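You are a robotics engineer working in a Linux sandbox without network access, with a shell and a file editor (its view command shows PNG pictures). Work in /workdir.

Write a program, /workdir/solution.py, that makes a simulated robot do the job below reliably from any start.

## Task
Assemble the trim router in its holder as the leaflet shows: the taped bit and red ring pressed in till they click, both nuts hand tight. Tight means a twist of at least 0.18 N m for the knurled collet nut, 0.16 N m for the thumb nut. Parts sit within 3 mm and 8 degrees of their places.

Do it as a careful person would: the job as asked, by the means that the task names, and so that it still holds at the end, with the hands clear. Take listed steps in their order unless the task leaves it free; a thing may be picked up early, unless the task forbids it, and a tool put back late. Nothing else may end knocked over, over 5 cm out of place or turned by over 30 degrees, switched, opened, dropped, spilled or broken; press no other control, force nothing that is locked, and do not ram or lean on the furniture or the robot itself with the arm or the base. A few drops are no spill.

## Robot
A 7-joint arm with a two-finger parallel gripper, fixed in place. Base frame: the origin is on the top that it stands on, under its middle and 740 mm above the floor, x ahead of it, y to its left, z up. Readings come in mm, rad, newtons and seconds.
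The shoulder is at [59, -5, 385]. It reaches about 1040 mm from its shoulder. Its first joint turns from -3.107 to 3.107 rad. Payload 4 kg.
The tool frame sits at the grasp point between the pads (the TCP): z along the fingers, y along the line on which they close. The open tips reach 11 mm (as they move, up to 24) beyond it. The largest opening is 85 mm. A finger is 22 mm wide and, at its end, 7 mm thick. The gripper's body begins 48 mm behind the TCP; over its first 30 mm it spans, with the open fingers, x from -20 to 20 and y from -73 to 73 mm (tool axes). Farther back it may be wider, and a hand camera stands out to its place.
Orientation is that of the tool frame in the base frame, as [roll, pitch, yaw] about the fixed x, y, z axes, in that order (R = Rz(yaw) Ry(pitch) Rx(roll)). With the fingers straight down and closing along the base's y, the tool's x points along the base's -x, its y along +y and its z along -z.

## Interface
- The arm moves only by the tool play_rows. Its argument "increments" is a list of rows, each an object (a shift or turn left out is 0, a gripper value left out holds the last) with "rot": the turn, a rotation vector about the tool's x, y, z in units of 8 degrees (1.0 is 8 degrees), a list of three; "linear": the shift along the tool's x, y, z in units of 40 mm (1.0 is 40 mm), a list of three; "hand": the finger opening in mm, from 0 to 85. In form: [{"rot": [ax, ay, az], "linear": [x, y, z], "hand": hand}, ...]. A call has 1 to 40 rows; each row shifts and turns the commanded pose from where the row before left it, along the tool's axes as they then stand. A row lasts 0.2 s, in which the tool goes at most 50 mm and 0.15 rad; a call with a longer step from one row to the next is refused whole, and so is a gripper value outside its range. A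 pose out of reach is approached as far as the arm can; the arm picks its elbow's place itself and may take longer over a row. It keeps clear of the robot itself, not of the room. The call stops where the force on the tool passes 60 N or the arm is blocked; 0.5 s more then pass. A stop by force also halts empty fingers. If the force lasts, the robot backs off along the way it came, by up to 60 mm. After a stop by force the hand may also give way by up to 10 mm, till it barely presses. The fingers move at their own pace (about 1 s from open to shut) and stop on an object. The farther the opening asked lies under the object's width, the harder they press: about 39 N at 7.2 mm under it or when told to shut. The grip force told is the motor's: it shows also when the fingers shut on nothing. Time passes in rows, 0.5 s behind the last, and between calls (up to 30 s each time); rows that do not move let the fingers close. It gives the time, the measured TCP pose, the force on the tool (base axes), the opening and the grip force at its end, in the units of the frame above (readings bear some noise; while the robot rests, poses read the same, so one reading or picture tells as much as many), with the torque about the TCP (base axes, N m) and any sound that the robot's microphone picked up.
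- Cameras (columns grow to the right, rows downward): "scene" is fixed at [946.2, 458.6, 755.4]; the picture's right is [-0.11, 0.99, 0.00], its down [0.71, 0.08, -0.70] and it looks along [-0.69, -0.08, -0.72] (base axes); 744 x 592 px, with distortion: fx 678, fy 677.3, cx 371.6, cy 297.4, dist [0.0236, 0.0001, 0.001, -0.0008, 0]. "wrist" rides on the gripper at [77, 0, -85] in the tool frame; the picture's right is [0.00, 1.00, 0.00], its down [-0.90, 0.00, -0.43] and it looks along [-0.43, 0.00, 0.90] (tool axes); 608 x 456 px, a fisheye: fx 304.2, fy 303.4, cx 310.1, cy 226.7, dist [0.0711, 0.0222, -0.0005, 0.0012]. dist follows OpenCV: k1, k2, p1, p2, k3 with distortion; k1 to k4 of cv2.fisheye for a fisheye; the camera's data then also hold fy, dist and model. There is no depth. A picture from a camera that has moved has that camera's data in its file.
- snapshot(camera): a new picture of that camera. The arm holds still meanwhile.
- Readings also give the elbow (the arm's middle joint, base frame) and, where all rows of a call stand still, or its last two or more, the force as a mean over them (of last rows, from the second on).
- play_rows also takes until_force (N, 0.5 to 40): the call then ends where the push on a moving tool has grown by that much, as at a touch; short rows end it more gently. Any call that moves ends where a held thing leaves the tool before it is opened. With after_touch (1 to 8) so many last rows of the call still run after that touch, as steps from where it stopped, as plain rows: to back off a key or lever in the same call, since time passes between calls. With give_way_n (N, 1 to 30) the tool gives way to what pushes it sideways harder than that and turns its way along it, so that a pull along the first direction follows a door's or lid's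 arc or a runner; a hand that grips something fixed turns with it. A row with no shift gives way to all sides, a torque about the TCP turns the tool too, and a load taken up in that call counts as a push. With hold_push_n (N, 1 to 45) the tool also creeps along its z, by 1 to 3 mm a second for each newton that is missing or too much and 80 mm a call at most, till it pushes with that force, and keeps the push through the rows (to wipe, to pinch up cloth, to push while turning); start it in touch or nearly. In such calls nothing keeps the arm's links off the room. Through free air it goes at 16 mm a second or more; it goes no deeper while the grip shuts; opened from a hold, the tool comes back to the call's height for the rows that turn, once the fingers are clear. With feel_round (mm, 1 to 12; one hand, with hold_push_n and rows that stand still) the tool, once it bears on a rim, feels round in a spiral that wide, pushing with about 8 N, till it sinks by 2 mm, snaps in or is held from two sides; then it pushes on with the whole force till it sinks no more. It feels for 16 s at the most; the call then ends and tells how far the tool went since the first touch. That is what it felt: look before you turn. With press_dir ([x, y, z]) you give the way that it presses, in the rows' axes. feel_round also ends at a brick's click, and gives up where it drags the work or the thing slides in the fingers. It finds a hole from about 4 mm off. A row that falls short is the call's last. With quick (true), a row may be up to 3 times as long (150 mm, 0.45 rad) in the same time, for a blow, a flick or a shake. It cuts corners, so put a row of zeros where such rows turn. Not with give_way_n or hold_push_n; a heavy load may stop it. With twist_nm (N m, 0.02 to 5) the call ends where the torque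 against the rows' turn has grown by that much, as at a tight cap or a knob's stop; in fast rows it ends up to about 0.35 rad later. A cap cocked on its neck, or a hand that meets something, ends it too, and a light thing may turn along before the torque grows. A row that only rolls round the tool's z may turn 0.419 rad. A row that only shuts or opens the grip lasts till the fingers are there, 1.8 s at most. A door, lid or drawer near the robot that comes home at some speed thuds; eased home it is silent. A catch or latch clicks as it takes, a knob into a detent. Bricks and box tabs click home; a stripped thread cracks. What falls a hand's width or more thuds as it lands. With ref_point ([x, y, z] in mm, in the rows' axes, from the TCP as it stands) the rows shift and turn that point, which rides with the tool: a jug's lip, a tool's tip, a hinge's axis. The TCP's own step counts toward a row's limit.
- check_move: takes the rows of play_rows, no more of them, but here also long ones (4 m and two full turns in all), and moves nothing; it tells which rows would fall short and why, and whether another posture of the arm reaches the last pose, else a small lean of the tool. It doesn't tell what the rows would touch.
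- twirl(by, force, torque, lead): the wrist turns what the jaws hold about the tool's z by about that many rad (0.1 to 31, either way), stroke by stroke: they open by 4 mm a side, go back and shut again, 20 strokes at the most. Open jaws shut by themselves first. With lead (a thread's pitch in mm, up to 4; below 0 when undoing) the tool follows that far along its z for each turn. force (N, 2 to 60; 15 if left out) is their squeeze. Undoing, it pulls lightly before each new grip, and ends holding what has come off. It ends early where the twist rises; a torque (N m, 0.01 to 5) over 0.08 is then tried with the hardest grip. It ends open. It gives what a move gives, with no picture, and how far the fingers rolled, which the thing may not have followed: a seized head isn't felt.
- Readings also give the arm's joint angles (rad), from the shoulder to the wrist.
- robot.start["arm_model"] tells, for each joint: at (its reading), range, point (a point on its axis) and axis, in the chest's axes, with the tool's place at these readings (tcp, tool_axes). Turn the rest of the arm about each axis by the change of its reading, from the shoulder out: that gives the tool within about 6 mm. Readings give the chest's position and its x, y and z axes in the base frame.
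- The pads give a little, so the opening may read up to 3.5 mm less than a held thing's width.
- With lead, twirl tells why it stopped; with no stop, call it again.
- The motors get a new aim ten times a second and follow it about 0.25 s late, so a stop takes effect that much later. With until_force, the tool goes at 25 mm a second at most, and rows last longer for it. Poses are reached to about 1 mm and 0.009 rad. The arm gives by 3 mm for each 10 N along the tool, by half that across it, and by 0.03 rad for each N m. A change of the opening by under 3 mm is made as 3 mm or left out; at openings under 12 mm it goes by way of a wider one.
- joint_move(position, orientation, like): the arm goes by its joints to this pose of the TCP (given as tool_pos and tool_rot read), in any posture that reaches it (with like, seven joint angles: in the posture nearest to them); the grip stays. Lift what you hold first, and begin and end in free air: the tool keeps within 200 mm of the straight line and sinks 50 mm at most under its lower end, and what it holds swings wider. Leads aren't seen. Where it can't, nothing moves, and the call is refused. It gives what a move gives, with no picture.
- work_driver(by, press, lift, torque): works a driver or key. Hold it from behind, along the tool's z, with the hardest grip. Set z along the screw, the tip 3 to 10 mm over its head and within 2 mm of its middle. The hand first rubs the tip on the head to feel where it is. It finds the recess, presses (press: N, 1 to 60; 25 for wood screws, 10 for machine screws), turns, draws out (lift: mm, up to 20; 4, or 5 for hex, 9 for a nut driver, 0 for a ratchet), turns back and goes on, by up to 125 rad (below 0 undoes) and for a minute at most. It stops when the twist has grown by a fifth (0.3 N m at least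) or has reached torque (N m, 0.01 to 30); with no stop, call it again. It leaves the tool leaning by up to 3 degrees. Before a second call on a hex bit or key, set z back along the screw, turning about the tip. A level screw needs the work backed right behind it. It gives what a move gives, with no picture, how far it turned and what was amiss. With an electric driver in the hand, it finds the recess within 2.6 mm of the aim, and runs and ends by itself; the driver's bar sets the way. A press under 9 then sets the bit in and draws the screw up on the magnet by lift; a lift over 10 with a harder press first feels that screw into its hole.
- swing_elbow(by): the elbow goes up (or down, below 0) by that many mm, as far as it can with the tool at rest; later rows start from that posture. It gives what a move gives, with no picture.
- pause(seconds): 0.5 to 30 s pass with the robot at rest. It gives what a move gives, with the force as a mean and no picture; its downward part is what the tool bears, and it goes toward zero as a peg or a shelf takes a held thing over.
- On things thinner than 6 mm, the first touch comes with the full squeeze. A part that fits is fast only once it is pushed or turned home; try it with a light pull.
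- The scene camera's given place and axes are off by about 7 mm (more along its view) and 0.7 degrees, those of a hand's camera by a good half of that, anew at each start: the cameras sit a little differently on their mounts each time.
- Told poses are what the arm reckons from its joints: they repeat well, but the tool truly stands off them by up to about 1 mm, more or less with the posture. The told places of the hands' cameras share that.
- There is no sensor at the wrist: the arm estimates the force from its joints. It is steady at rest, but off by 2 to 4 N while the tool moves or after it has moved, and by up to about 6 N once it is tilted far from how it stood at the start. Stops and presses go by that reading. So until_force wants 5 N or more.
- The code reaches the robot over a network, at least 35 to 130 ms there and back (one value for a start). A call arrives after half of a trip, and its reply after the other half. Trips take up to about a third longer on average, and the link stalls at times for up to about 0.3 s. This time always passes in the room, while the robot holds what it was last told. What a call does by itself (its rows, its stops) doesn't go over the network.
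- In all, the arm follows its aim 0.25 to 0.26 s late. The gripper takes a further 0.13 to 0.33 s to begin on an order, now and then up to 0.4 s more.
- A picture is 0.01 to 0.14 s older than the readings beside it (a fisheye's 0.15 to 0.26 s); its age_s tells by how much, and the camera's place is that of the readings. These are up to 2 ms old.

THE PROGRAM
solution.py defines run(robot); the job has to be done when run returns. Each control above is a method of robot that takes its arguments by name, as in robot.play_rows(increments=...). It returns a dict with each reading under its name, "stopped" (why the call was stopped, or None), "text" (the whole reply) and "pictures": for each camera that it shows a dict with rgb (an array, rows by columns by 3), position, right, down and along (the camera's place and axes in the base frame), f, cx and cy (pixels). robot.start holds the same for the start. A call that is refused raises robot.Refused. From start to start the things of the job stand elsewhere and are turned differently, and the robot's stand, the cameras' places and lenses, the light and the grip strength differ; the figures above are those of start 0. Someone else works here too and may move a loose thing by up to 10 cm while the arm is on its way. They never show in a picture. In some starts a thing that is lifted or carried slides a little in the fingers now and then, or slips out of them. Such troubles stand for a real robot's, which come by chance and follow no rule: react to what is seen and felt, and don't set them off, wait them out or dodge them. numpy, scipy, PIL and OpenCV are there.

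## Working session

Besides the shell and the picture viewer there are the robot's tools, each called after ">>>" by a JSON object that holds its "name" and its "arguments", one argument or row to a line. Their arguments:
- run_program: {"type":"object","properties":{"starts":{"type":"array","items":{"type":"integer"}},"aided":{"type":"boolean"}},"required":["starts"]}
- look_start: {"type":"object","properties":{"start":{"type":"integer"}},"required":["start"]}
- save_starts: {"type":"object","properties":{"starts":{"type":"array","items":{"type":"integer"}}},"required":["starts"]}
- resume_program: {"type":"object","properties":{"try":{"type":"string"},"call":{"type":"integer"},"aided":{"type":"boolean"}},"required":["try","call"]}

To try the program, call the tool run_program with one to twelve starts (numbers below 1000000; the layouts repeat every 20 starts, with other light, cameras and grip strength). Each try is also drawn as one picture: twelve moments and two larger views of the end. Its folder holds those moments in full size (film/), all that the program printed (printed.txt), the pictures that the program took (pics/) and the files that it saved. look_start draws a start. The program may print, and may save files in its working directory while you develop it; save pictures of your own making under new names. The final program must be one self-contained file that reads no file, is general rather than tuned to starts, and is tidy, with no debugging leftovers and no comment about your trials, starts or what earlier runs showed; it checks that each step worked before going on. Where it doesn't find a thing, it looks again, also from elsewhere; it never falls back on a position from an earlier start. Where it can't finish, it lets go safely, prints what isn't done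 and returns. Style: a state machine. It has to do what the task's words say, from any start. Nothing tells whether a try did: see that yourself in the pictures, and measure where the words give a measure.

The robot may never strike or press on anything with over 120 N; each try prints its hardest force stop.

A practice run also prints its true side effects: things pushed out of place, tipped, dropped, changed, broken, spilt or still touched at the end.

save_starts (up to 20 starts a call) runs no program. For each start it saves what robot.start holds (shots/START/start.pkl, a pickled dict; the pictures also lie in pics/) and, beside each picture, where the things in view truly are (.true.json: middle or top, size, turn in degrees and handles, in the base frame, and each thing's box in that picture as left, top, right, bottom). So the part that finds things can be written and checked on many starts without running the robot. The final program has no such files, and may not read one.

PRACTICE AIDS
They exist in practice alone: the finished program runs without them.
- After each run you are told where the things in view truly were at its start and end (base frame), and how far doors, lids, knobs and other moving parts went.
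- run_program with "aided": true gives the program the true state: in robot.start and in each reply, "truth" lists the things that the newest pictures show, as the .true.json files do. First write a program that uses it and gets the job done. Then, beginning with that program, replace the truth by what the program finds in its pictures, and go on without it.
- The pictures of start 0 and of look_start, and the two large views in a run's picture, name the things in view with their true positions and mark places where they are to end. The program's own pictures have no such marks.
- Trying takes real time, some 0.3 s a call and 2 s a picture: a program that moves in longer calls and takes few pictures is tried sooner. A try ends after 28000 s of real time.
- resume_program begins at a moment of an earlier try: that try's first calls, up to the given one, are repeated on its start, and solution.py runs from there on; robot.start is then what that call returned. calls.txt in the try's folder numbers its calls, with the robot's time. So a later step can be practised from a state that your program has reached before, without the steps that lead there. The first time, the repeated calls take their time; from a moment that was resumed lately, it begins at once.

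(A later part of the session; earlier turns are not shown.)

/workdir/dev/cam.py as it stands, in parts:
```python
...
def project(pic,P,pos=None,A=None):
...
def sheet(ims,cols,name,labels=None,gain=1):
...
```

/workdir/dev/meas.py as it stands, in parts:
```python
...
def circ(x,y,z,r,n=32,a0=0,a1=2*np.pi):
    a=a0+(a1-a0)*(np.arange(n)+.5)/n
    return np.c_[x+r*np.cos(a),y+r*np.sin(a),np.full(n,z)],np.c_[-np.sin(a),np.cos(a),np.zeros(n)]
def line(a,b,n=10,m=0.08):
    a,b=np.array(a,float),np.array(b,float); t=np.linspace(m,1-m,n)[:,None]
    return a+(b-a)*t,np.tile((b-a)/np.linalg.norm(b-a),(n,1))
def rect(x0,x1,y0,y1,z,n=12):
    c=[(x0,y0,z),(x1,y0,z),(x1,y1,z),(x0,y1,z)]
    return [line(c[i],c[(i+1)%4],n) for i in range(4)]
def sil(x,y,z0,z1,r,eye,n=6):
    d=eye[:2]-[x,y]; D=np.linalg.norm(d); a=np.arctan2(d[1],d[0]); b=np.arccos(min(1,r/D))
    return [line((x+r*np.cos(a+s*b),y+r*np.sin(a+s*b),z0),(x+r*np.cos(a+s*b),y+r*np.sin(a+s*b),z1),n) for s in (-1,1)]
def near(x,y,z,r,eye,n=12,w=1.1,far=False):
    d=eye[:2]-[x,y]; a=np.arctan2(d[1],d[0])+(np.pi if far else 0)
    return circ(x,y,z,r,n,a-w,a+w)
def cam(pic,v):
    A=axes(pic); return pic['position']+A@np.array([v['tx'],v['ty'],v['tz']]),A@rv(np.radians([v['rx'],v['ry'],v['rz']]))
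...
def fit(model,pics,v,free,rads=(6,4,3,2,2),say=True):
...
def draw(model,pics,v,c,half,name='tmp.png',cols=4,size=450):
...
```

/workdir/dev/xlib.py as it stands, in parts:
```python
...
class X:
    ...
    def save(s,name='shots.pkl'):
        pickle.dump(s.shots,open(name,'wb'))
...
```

View /workdir/pics/tmp.png

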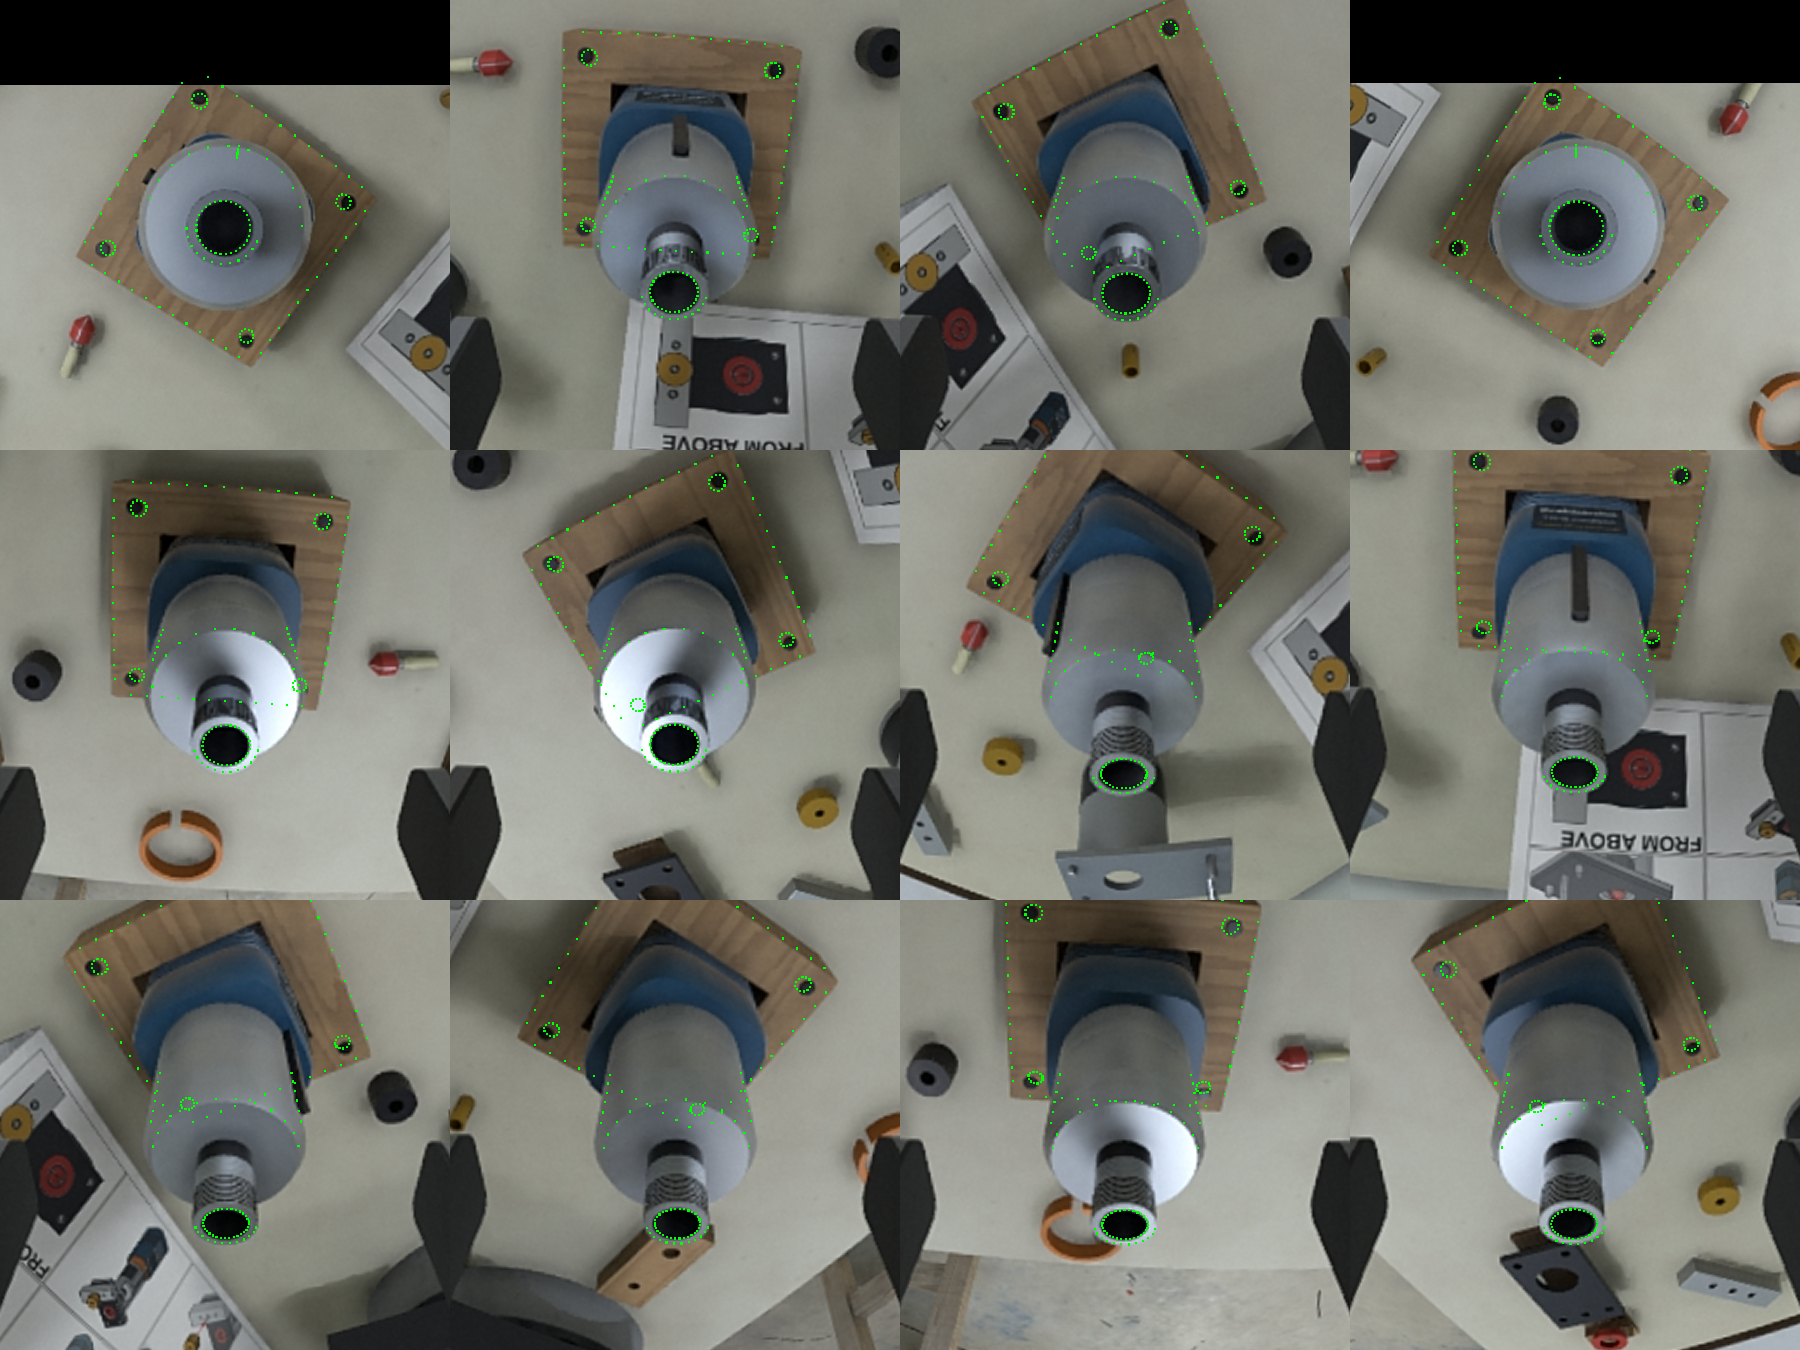

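```bash
cd /workdir/dev; cat > m2.py <<'E'
from meas import *
S=pickle.load(open('../runs/004_start8/shots.pkl','rb')); T=pickle.load(open('T8.pkl','rb'))
sel=lambda n:[s for s in S if s['tag'].startswith(n)]
v=pickle.load(open('v.pkl','rb'))
def motor(v,eye):
    E=[circ(0,0,v['zt'],v['rb']),near(0,0,v['zt'],v['ro'],eye,far=True,w=1.5)]
    for a in (-1,1):
        for b in (-1,1): E.append(circ(a*v['hs'],b*v['hs'],v['hz']+v['sz'],v['sr'],12))
    E+=rect(-v['hw'],v['hw'],-v['hw'],v['hw'],v['hz'])
    E+=[near(0,0,v['zc'],v['rc'],eye,w=1.5)]+sil(0,0,95,128,v['R'],eye)
    return E
v['sz']=0; v['fs']=1
C=['tx','ty','tz','rx','ry','rz']
k=sel('trimmer motor')
v=fit(motor,k,v,C+['x','y','yaw','rb','ro','zc','rc','hs','hz','sr','hw','R','sz'],rads=(4,3,2,1.5))
v2=fit(motor,k,v,C+['x','y','yaw','rb','ro','zc','rc','hs','hz','sr','hw','R','sz','fs'],rads=(1.5,))
print(v2['fs'])
cv={c:v[c] for c in C}; pickle.dump(cv,open('cv8.pkl','wb'))
for s in k: fit(motor,[s],v,['x','y'],rads=(1.5,))
def start(n,**kw):
    w=dict(cv); w.update(x=T[n]['centre'][0],y=T[n]['centre'][1],yaw=T[n]['yaw'],z=0); w.update(kw); return w
def plate(v,eye):
    z=v['zt']
    return rect(-v['l'],v['l'],-v['w'],v['w'],z)+[circ(v['hx'],0,z,v['hr'])]+[circ(v['ax'],s*v['ay'],z,v['ar'],12) for s in (-1,1)]+[circ(v['bx'],s*v['by'],z,v['br'],12) for s in (-1,1)]+[circ(v['cx'],0,z,v['cr'],12)]
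w=start('sole plate',zt=22,l=51,w=29,hx=-17,hr=16,ax=-43,ay=20,ar=3.3,bx=41,by=19,br=3.3,cx=41,cr=3.3)
k=sel('sole plate'); w=fit(plate,k,w,['x','y','yaw','zt','l','w','hx','hr','ax','ay','ar','bx','by','br','cx','cr'],rads=(8,5,3,2,1.5))
draw(plate,k,w,np.array(T['sole plate']['centre']),62,'tmp.png',3,500)
def fence(v,eye):
    z=v['zt']
    return rect(-v['w'],v['w'],-v['l'],v['l'],z)+[circ(v['hx'],s*v['by'],z,v['br'],12) for s in (-1,1)]+[circ(v['hx'],0,z,v['cr'],12)]
w=start('edge fence',zt=14,l=45,w=12,hx=0,by=19,br=3.3,cr=3.3)
k=sel('edge fence'); w=fit(fence,k,w,['x','y','yaw','zt','l','w','hx','by','br','cr'],rads=(5,3,2,1.5))
def ring(v,eye): return [circ(0,0,v['zt'],v['ri']),circ(0,0,v['zt'],v['ro'])]
w=fit(ring,sel('insert ring'),start('insert ring',zt=22,ri=9,ro=15.5),['x','y','zt','ri','ro'],rads=(3,2,1.5))
def collar(v,eye):
    return [circ(0,0,v['zt'],v['ri'],40,.25,6.03),circ(0,0,v['zt'],v['ro'],40,.25,6.03)]+[line((v['ri'],s*v['g0'],v['zt']),(v['ro'],s*v['g1'],v['zt']),4,.2) for s in (-1,1)]
w=start('depth collar',zt=14,ri=25,ro=29.5,g0=3.5,g1=3.8); k=sel('depth collar')
w=fit(collar,k,w,['x','y','zt','ri','ro','yaw','g0','g1'],rads=(3,2,1.5))
draw(collar,k,w,np.array(T['depth collar']['centre']),36,'tmp2.png',3,400)
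def base(v,eye):
    z=v['zt']
    return rect(-v['l'],v['l'],-v['w'],v['w'],z)+[circ(v['hx'],0,z,v['hr'])]+[circ(v['ax'],s*v['ay'],v['az'],v['ar'],12) for s in (-1,1)]+[circ(v['bx'],s*v['by'],v['bz'],v['ar'],12) for s in (-1,1)]+[circ(v['cx'],0,118,v['ar'],12)]
w=start('trimmer base',zt=84,l=51,w=29,hx=-17,hr=12,ax=-43,ay=20,az=90,ar=2.2,bx=41,by=19,bz=100,cx=41)
k=sel('trimmer base'); w=fit(base,k,w,['x','y','yaw','zt','l','w','hx','hr'],rads=(10,6,3,2,1.5))
draw(base,k,w,np.array(T['trimmer base']['centre'])+[0,0,30],70,'tmp3.png',4,450)
pickle.dump(w,open('wb.pkl','wb'))
E
python3 m2.py
```

```text
{'tx': -1.42, 'ty': 0.38, 'tz': 8.45, 'rx': 0.02, 'ry': 0.38, 'rz': -0.38, 'x': 84.65, 'y': -370.18, 'yaw': -89.96, 'rb': 6.23, 'ro': 8.49, 'zc': 136.93, 'rc': 22.05, 'hs': 44.08, 'hz': 35.13, 'sr': 3.74, 'hw': 54.96, 'R': 25.06, 'sz': 0.46} med 0.23
{'tx': -1.42, 'ty': 0.4, 'tz': 8.38, 'rx': 0.03, 'ry': 0.37, 'rz': -0.38, 'x': 84.65, 'y': -370.18, 'yaw': -89.96, 'rb': 6.23, 'ro': 8.49, 'zc': 136.93, 'rc': 22.05, 'hs': 44.07, 'hz': 35.15, 'sr': 3.74, 'hw': 54.94, 'R': 25.06, 'sz': 0.42, 'fs': 1.0} med 0.23
1.0004857212477714
{'x': 84.6, 'y': -370.33} med 0.157
{'x': 84.73, 'y': -370.08} med 0.151
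{'x': 84.59, 'y': -370.23} med 0.121
{'x': 84.6, 'y': -370.33} med 0.178
{'x': 84.54, 'y': -369.84} med 0.148
{'x': 84.94, 'y': -369.93} med 0.131
{'x': 84.85, 'y': -370.5} med 0.107
{'x': 84.65, 'y': -370.14} med 0.158
{'x': 84.69, 'y': -370.02} med 0.124
{'x': 84.63, 'y': -370.22} med 0.111
{'x': 84.7, 'y': -370.14} med 0.189
{'x': 84.58, 'y': -369.64} med 0.207
{'x': -24.06, 'y': -584.9, 'yaw': -91.38, 'zt': 21.7, 'l': 51.07, 'w': 29.08, 'hx': -15.12, 'hr': 16.09, 'ax': -42.03, 'ay': 19.0, 'ar': 3.53, 'bx': 38.25, 'by': 20.09, 'br': 3.53, 'cx': 38.23, 'cr': 3.44} med 0.275
{'x': 88.24, 'y': -660.91, 'yaw': -141.13, 'zt': 13.66, 'l': 44.85, 'w': 11.99, 'hx': -0.01, 'by': 20.01, 'br': 3.52, 'cr': 3.56} med 0.23
{'x': -26.24, 'y': -674.89, 'zt': 21.93, 'ri': 8.89, 'ro': 15.5} med 0.137
{'x': -104.13, 'y': -355.06, 'zt': 13.52, 'ri': 25.37, 'ro': 29.57, 'yaw': 101.76, 'g0': 2.57, 'g1': 3.03} med 0.242
{'x': 203.01, 'y': -516.38, 'yaw': 41.87, 'zt': 85.82, 'l': 50.89, 'w': 28.93, 'hx': -15.35, 'hr': 11.99} med 0.324
```

View /workdir/pics/tmp3.png

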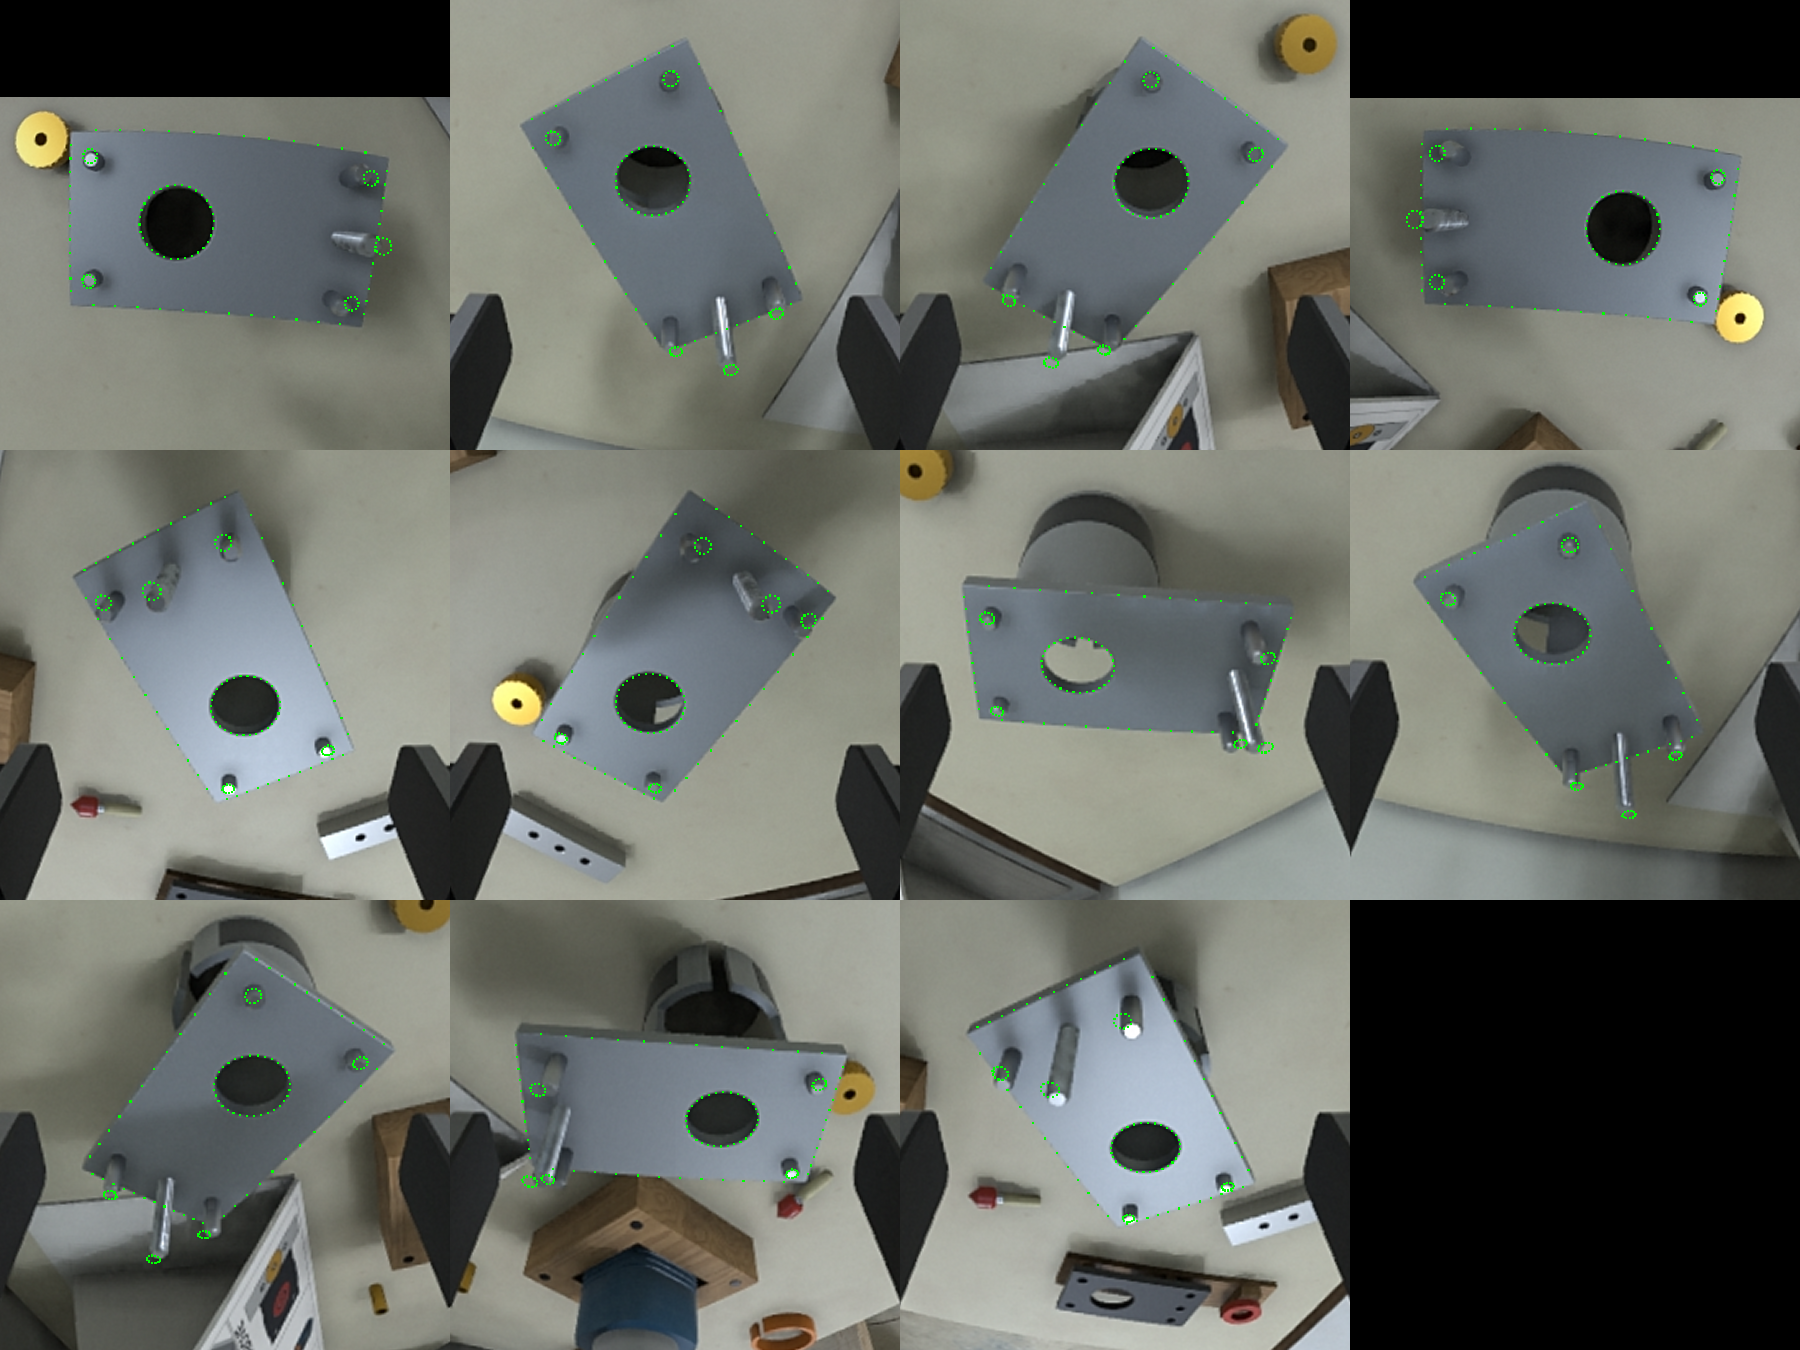

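View /workdir/pics/tmp2.png

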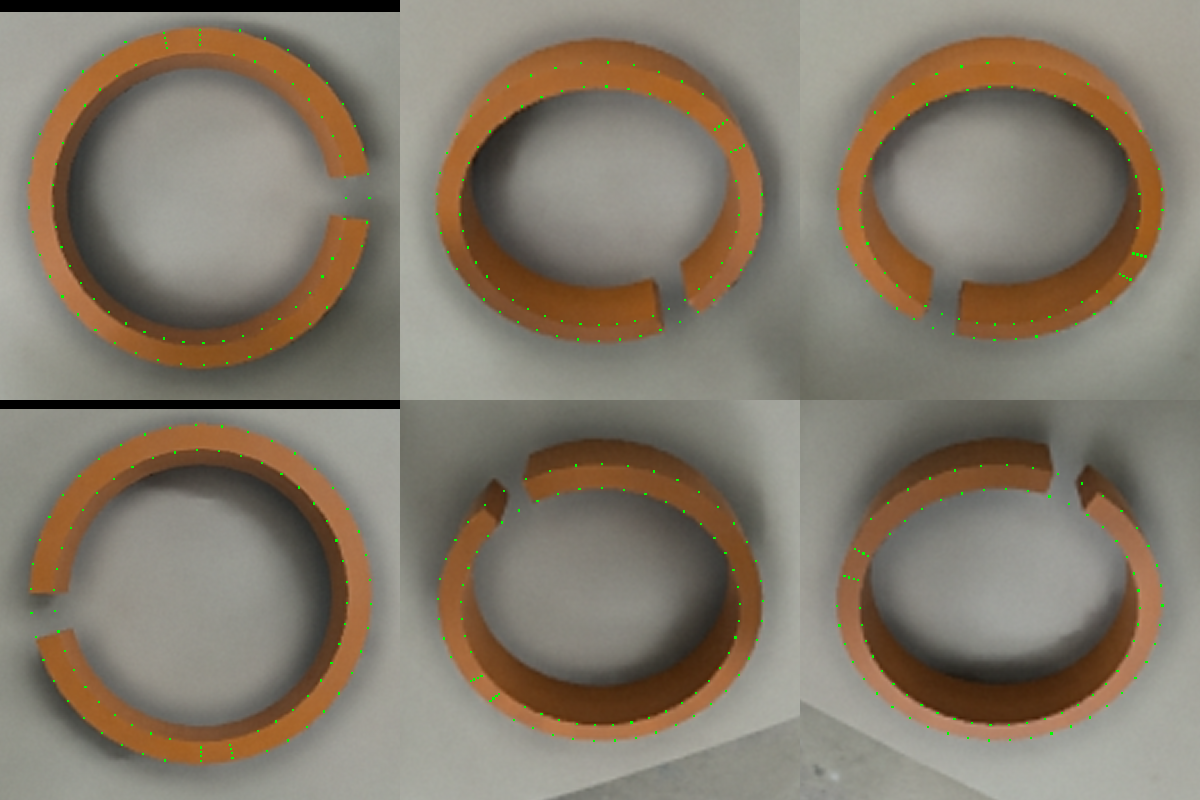

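```bash
cd /workdir/dev; cat > m3.py <<'E'
from meas import *
S=pickle.load(open('../runs/004_start8/shots.pkl','rb')); T=pickle.load(open('T8.pkl','rb'))
sel=lambda n:[s for s in S if s['tag'].startswith(n)]
cv=pickle.load(open('cv8.pkl','rb'))
def start(n,**kw):
    w=dict(cv); w.update(x=T[n]['centre'][0],y=T[n]['centre'][1],yaw=T[n]['yaw'],z=0); w.update(kw); return w
def closest(n,k=6):
    c=np.array(T[n]['centre'])
    K=[s for s in S if (lambda uv:40<uv[0]<570 and 40<uv[1]<240 or 240<uv[0]<380 and 40<uv[1]<380)(project(s,c,*cam(s,cv)))]
    K.sort(key=lambda s:np.linalg.norm(s['position']-c)); return K[:k]
def collar(v,eye):
    return [circ(0,0,v['zt'],v['ri'],40,.25-1.571,6.03-1.571),circ(0,0,v['zt'],v['ro'],40,.25-1.571,6.03-1.571)]+[line((s*v['g0'],-v['ri'],v['zt']),(s*v['g1'],-v['ro'],v['zt']),4,.2) for s in (-1,1)]
w=start('depth collar',zt=14,ri=25,ro=29.5,g0=3.5,g1=3.8); k=sel('depth collar')
w=fit(collar,k,w,['x','y','zt','ri','ro','yaw','g0','g1'],rads=(3,2,1.5))
def pins(v,eye):
    E=[]
    for x,y,z in [(-42,19,'az'),(-42,-19,'az'),(38,20,'bz'),(38,-20,'bz'),(38,0,'cz')]:
        E+=sil(x,y,87,v[z]-2,v['pr' if z!='cz' else 'sr'],eye)+[circ(x,y,v[z],v['tr'],10)]
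    return E
w=pickle.load(open('wb.pkl','rb')); w.update(az=91,bz=101,cz=118,pr=3,sr=3,tr=2)
k=sel('trimmer base'); w=fit(pins,k,w,['az','bz','cz','pr','sr','tr'],rads=(3,2,1.5))
def sleeve(v,eye):
    return sil(-15,0,5,60,v['R'],eye)+[near(-15,0,0,v['R'],eye),near(-15,0,v['z1'],v['R'],eye),near(-15,0,v['z2'],v['R'],eye)]+[line((-51,s*29,v['zb']),(51,s*29,v['zb'])) for s in (-1,1)]+[line((-15+s*3.7,-29,0),(-15+s*3.7,-29,v['z2'])) for s in (-1,1)]+pins(v,eye)
w.update(R=29,z1=30,z2=40,zb=80)
k=closest('trimmer base',30)[5:30:2]
draw(sleeve,k[:12],w,np.array(T['trimmer base']['centre']),75,'tmp.png',4,450)
def nut(v,eye): return [circ(0,0,v['zt'],v['ri']),circ(0,0,v['zt'],v['ro'])]
fit(nut,closest('thumb nut',8),start('thumb nut',zt=16,ri=3,ro=13),['x','y','zt','ri','ro'],rads=(3,2,1.5))
fit(nut,closest('knurled collet nut',8),start('knurled collet nut',zt=18.5,ri=4.5,ro=13),['x','y','zt','ri','ro'],rads=(3,2,1.5))
fit(nut,closest('brass collet',8),start('brass collet',zt=23,ri=4,ro=5.7),['x','y','zt','ri','ro'],rads=(2,1.5,1))
def block(v,eye): return rect(-50,50,-20,20,18)+[circ(v['a'],0,18,v['ra']),circ(v['b'],0,18,v['rb'])]
fit(block,closest('shank block',8),start('shank block',a=-25,b=25,ra=4.5,rb=6.5),['x','y','yaw','a','b','ra','rb'],rads=(3,2,1.5))
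def motor(v,eye):
    return [line((s*v['rw'],-v['ry_'],v['z0']),(s*v['rw'],-v['ry_'],v['z1'])) for s in (-1,1)]+[line((-2,-v['ry_'],v['z1']),(2,-v['ry_'],v['z1']),4),near(0,0,v['z0'],25,eye),near(0,0,v['z2'],25,eye),near(0,0,137,22,eye)]+sil(0,0,140,160,8.5,eye)+[near(0,0,v['z3'],8.5,eye),near(0,0,v['z4'],8.5,eye)]
w=start('trimmer motor',rw=2.5,ry_=28,z0=78,z1=122,z2=132,z3=140,z4=152); w.update(x=84.65,y=-370.18)
k=[sel('trimmer motor')[i] for i in (1,6,7,8)]+closest('trimmer motor',40)[12:40:3][:8]
draw(motor,k,w,np.array([85,-370,110.]),65,'tmp2.png',4,450)
E
python3 m3.py
```

```text
{'x': -104.13, 'y': -355.06, 'zt': 13.52, 'ri': 25.36, 'ro': 29.57, 'yaw': 99.46, 'g0': 3.33, 'g1': 4.03} med 0.261
{'az': 91.65, 'bz': 101.04, 'cz': 118.04, 'pr': 3.04, 'sr': 2.96, 'tr': 1.97} med 0.341
{'x': 107.9, 'y': -548.4, 'zt': 15.92, 'ri': 3.05, 'ro': 13.54} med 0.206
{'x': 25.87, 'y': -264.45, 'zt': 18.2, 'ri': 4.59, 'ro': 12.78} med 0.234
{'x': 145.45, 'y': -233.41, 'zt': 23.66, 'ri': 4.06, 'ro': 4.06} med 0.15
{'x': -25.57, 'y': -180.2, 'yaw': -89.97, 'a': -24.94, 'b': 24.95, 'ra': 4.39, 'rb': 6.28} med 0.274
```

View /workdir/pics/tmp.png

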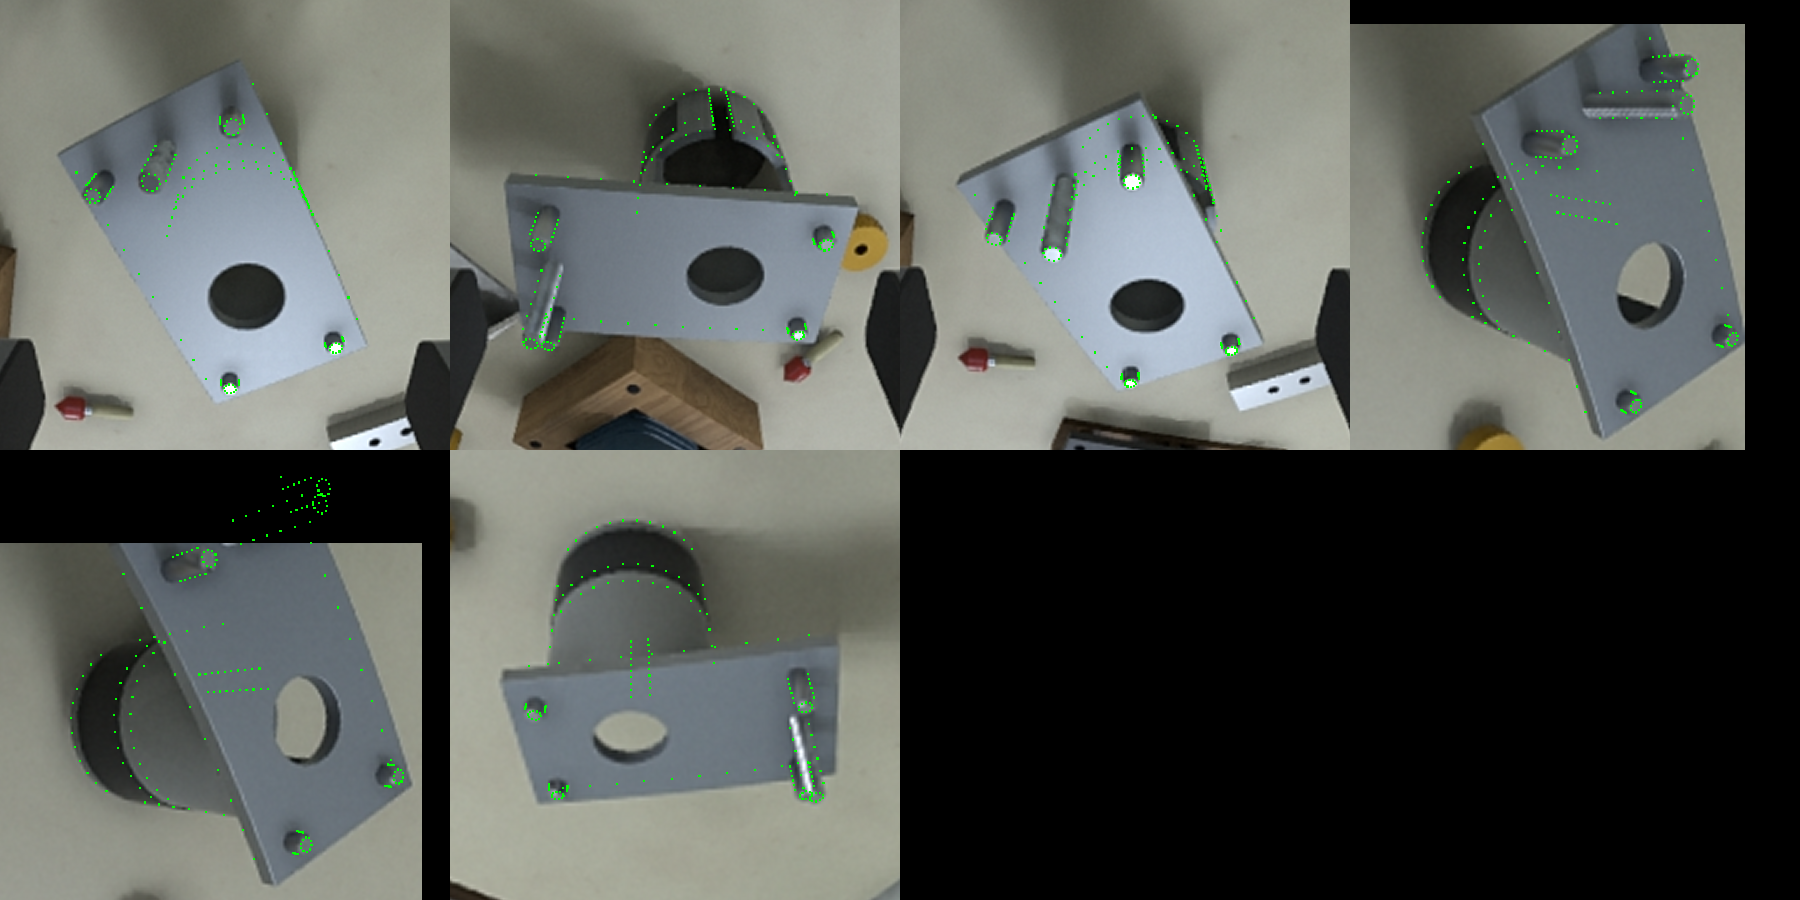

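View /workdir/pics/tmp2.png

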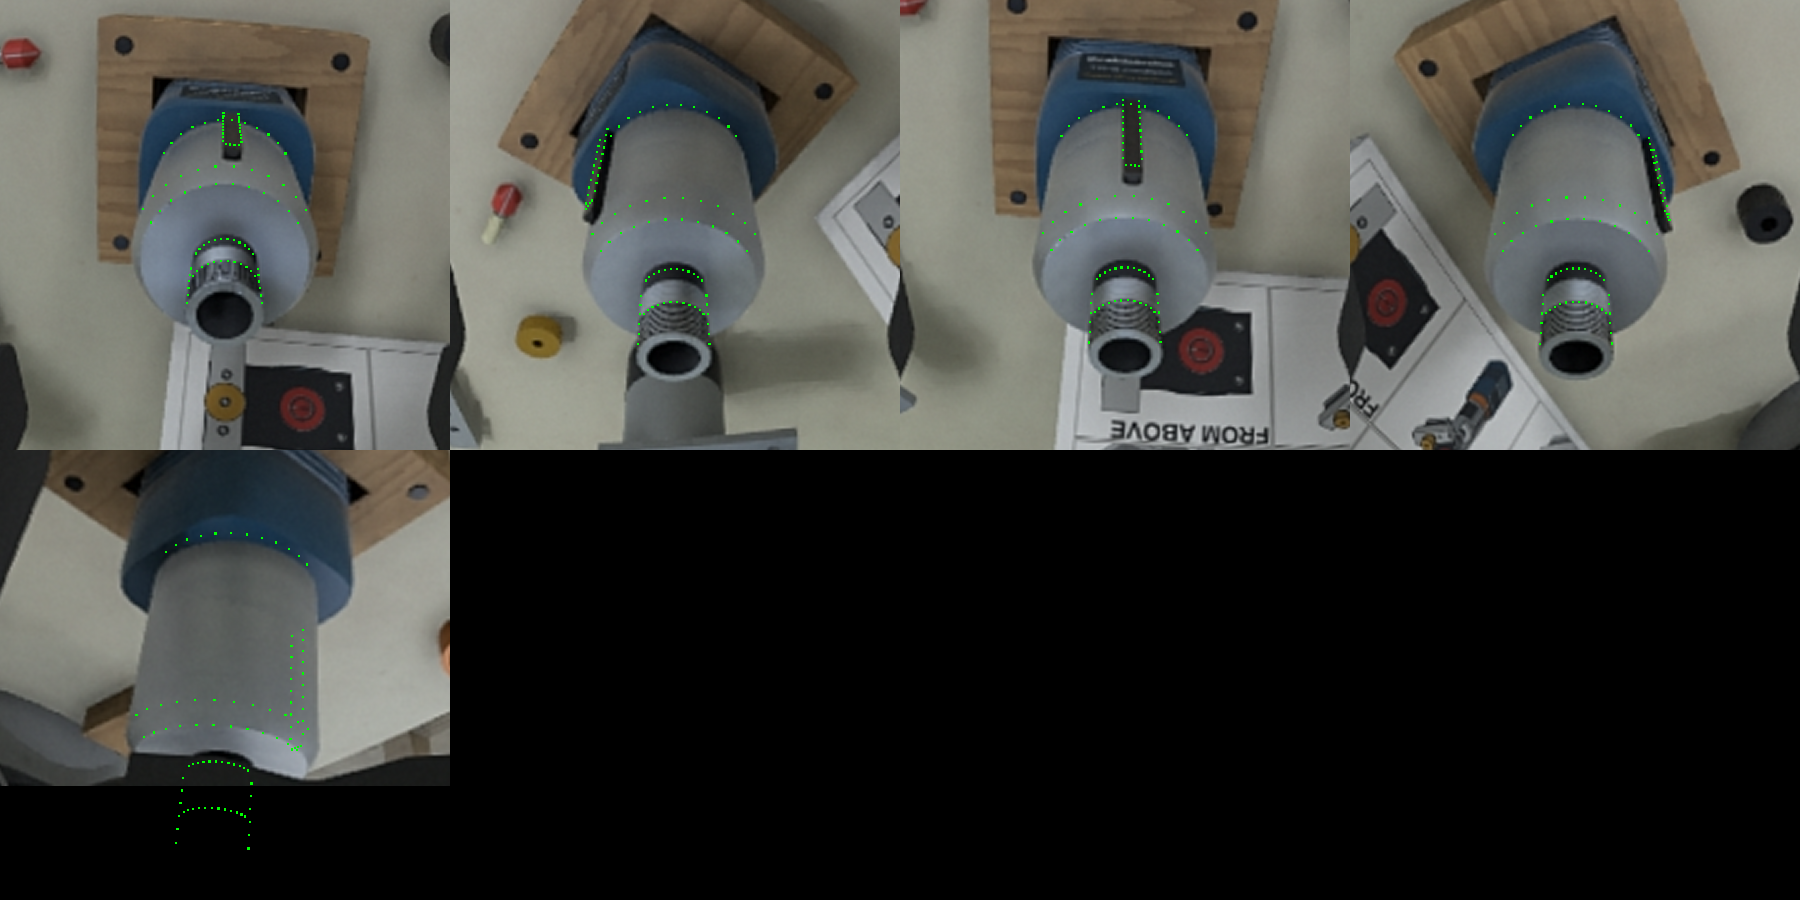

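```bash
cd /workdir/dev; cat > h1.py <<'E'
from meas import *
import itertools
def boxes(w):
    e=11+np.sqrt(57.5**2-(w/2-5.5)**2)-44; h=w/2
    B=[]
    for s in (-1,1):
        B+=[(-11,11,s*h,s*(h+7.5),e-38,e),(-14,14,s*(h+1),s*(h+20),e-52,e-30),(-20,20,s*(h-5),s*max(h+31,64),-78,e-46)]
    B+=[(-20,20,-40,40,-78,-48),(-45,45,-45,45,-310,-78),(62,102,-20,20,-112,-72),(-80,-40,-22,22,-125,-75),(40,90,-48,48,-180,-150)]
    return B
def wire(B):
    L=[]
    for b in B:
        c=np.array(list(itertools.product(b[:2],b[2:4],b[4:])),float)
        for i in range(8):
            for k in (1,2,4):
                if not i&k: L.append(np.linspace(c[i],c[i+k],8))
    return np.array(L)
ims=[]
for s in (5,8,13,16,9,18,10,19):
    d=pickle.load(open(f'../shots/{s}/start.pkl','rb')); p=d['pictures']['scene']; R=Ro.from_euler('xyz',d['tool_rot']).as_matrix(); t=np.array(d['tool_pos'])
    c=t+R@[0,0,-80]; uv=project(p,c); h=140/np.linalg.norm(c-p['position'])*p['f']*1.15
    im=Image.fromarray((255*(p['rgb']/255.)**.6).astype(np.uint8)).transform((450,450),Image.EXTENT,(uv[0]-h,uv[1]-h,uv[0]+h,uv[1]+h),Image.BICUBIC); dr=ImageDraw.Draw(im)
    for l in wire(boxes(85)): dr.line([tuple(x) for x in (project(p,l@R.T+t)-uv+h)*225/h],fill=(0,255,0))
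    ims.append(im)
sheet(ims,4,'tmp.png')
S=pickle.load(open('../runs/004_start8/shots.pkl','rb')); cv=pickle.load(open('cv8.pkl','rb'))
p=S[25]; im=Image.fromarray((255*(p['rgb']/255.)**.6).astype(np.uint8)).resize((1216,912),Image.BICUBIC); dr=ImageDraw.Draw(im)
for l in wire(boxes(85.2)[:7]): dr.line([tuple(x) for x in (project(p,l@p['R'].T+p['p'],*cam(p,cv))+.5)*2],fill=(0,255,0))
im.save('../pics/tmp2.png')
E
python3 h1.py; grep -v skip ../runs/004_start8/printed.txt | grep path | sed -e 's/F .* q/q/' | cut -c1-150 | head -24
```

```text
path t=3.0 [ 123.9 -428.4  189.6]  err [-0.1 -0.3 -0.4] [-0.1 -0.1 -0.2] q [-1.269, 0.576, 0.229, 1.868, -0.19, 0.716, -2.52] | None {"joints allow a 
path t=6.4 [  90.2 -368.9  190. ]  err [0.2 0.8 0. ] [0.  0.2 0. ] q [-1.541, 0.478, -0.068, 2.063, 0.063, 0.602, -1.644] | None {"joints allow a turn
path t=9.8 [  86.7 -366.2  190.2]  err [-0.5 -0.7  0.2] [0.2 0.  0.1] q [-1.763, 0.504, -0.354, 2.061, 0.291, 0.625, -0.817] | None {"joints allow a t
path t=13.2 [  45.5 -312.3  189.6]  err [-0.5 -0.4 -0.4] [ 0.  -0.1  0.2] q [-2.138, 0.49, -0.679, 2.227, 0.553, 0.592, 0.068] | None {"joints allow a
path t=16.6 [  80.7 -369.7  190.5]  err [0.7 0.6 0.5] [0.2 0.  0.1] q [-2.147, 0.686, -0.922, 2.04, 0.77, 0.81, 0.831] | None {"joints allow a turn ab
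path t=19.9 [  82.4 -375.1  189.3]  err [-0.4 -0.6 -0.7] [ 0.1 -0.1  0. ] q [-2.253, 0.845, -1.168, 2.021, 0.97, 0.983, 1.688] | None {"joints allow a
path t=30.1 [  68.2 -345.5  184.5]  err [-0.1 -0.3  0.1] [-0.1 -0.2  0. ] q [-1.464, 0.421, 0.173, 2.227, -0.297, 0.445, -2.238] | None {"joints allow
path t=33.7 [  55.4 -372.1  184.3]  err [ 0.2 -0.1 -0.1] [0.1 0.3 0. ] q [-1.745, 0.504, -0.122, 2.051, -0.04, 0.602, -1.403] | None {"joints allow a 
path t=37.3 [  71.6 -397.1  184.2]  err [-0.2 -0.3 -0.2] [ 0.4 -0.1  0.3] q [-1.834, 0.611, -0.374, 1.888, 0.237, 0.773, -0.684] | None {"joints allow
path t=40.9 [ 102.1 -394.8  184.3]  err [ 0.4  0.  -0.1] [-0.6  0.  -0.2] q [-1.852, 0.658, -0.609, 1.901, 0.539, 0.829, -0.049] | None {"joints allow
path t=44.5 [ 114.7 -368.   184.4]  err [-0.1 -0.   0. ] [0.3 0.2 0. ] q [-1.929, 0.675, -0.84, 2.03, 0.808, 0.841, 0.653] | None {"joints allow a tur
path t=48.1 [  98.  -342.9  184.4]  err [-0.2  0.3  0. ] [ 0.1 -0.2  0.1] q [-2.176, 0.731, -1.107, 2.192, 1.059, 0.831, 1.485] | None {"joints allow 
path t=57.5 [ 254.3 -565.3  146.8]  err [ 1.4 -0.2  0.8] [0.1 0.2 0.4] q [-1.166, 0.937, 0.15, 1.237, -0.141, 0.979, -2.576] | None {"joints allow a t
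path t=60.9 [ 207.7 -514.7  145.9]  err [-0.1 -0.  -0.1] [-0.2 -0.2  0. ] q [-1.381, 0.827, -0.147, 1.511, 0.143, 0.81, -1.689] | None {"joints allow 
path t=64.3 [ 204.3 -511.   146.1]  err [0.  0.2 0.1] [-0.  -0.  -0.1] q [-1.539, 0.864, -0.422, 1.517, 0.426, 0.853, -0.857] | None {"joints allow a 
path t=67.7 [ 152.7 -466.6  145.9]  err [-0.4  0.3 -0.1] [-0.1  0.1  0.2] q [-1.789, 0.846, -0.672, 1.724, 0.695, 0.82, 0.016] | None {"joints allow a
path t=71.1 [ 198.4 -517.4  146. ]  err [ 0.2 -0.1  0. ] [ 0.1 -0.1 -0.1] q [-1.782, 1.038, -0.911, 1.485, 0.887, 1.068, 0.937] | None {"joints allow 
path t=74.5 [ 201.3 -521.   145.4]  err [-0.4 -0.2 -0.6] [ 0.1 -0.1  0. ] q [-1.834, 1.14, -1.096, 1.466, 1.051, 1.192, 1.895] | None {"joints allow a
path t=84.7 [ 182.3 -495.2  140.1]  err [ 0.6 -0.2 -0.3] [-0.1 -0.2  0.3] q [-1.307, 0.752, 0.086, 1.707, -0.19, 0.618, -2.393] | None {"joints allow 
path t=88.3 [ 173.1 -524.   141. ]  err [-1.1 -0.   0.6] [-0.   0.2 -0.2] q [-1.524, 0.848, -0.199, 1.499, 0.091, 0.813, -1.546] | None {"joints allow
path t=91.9 [ 196.7 -544.7  139.8]  err [ 1.2  0.2 -0.6] [-0.2  0.   0.1] q [-1.573, 0.976, -0.447, 1.292, 0.379, 1.033, -0.742] | None {"joints allow
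path t=95.5 [ 224.  -537.   140.1]  err [-0.3 -0.  -0.3] [ 0.2 -0.1  0.4] q [-1.559, 1.026, -0.632, 1.279, 0.63, 1.122, 0.07] | None {"joints allow a 
path t=99.0 [ 232.3 -508.   141.2]  err [0.5 0.  0.8] [ 0.  -0.1 -0.2] q [-1.63, 1.014, -0.826, 1.482, 0.899, 1.073, 0.822] | None {"joints allow a tu
path t=108.2 [   1.7 -650.7   50.3]  err [-0.3 -0.7  0.3] [-0.   0.3  0.1] q [-1.604, 1.203, 0.138, 0.965, -0.148, 0.983, -2.594] | None {"joints allo
```

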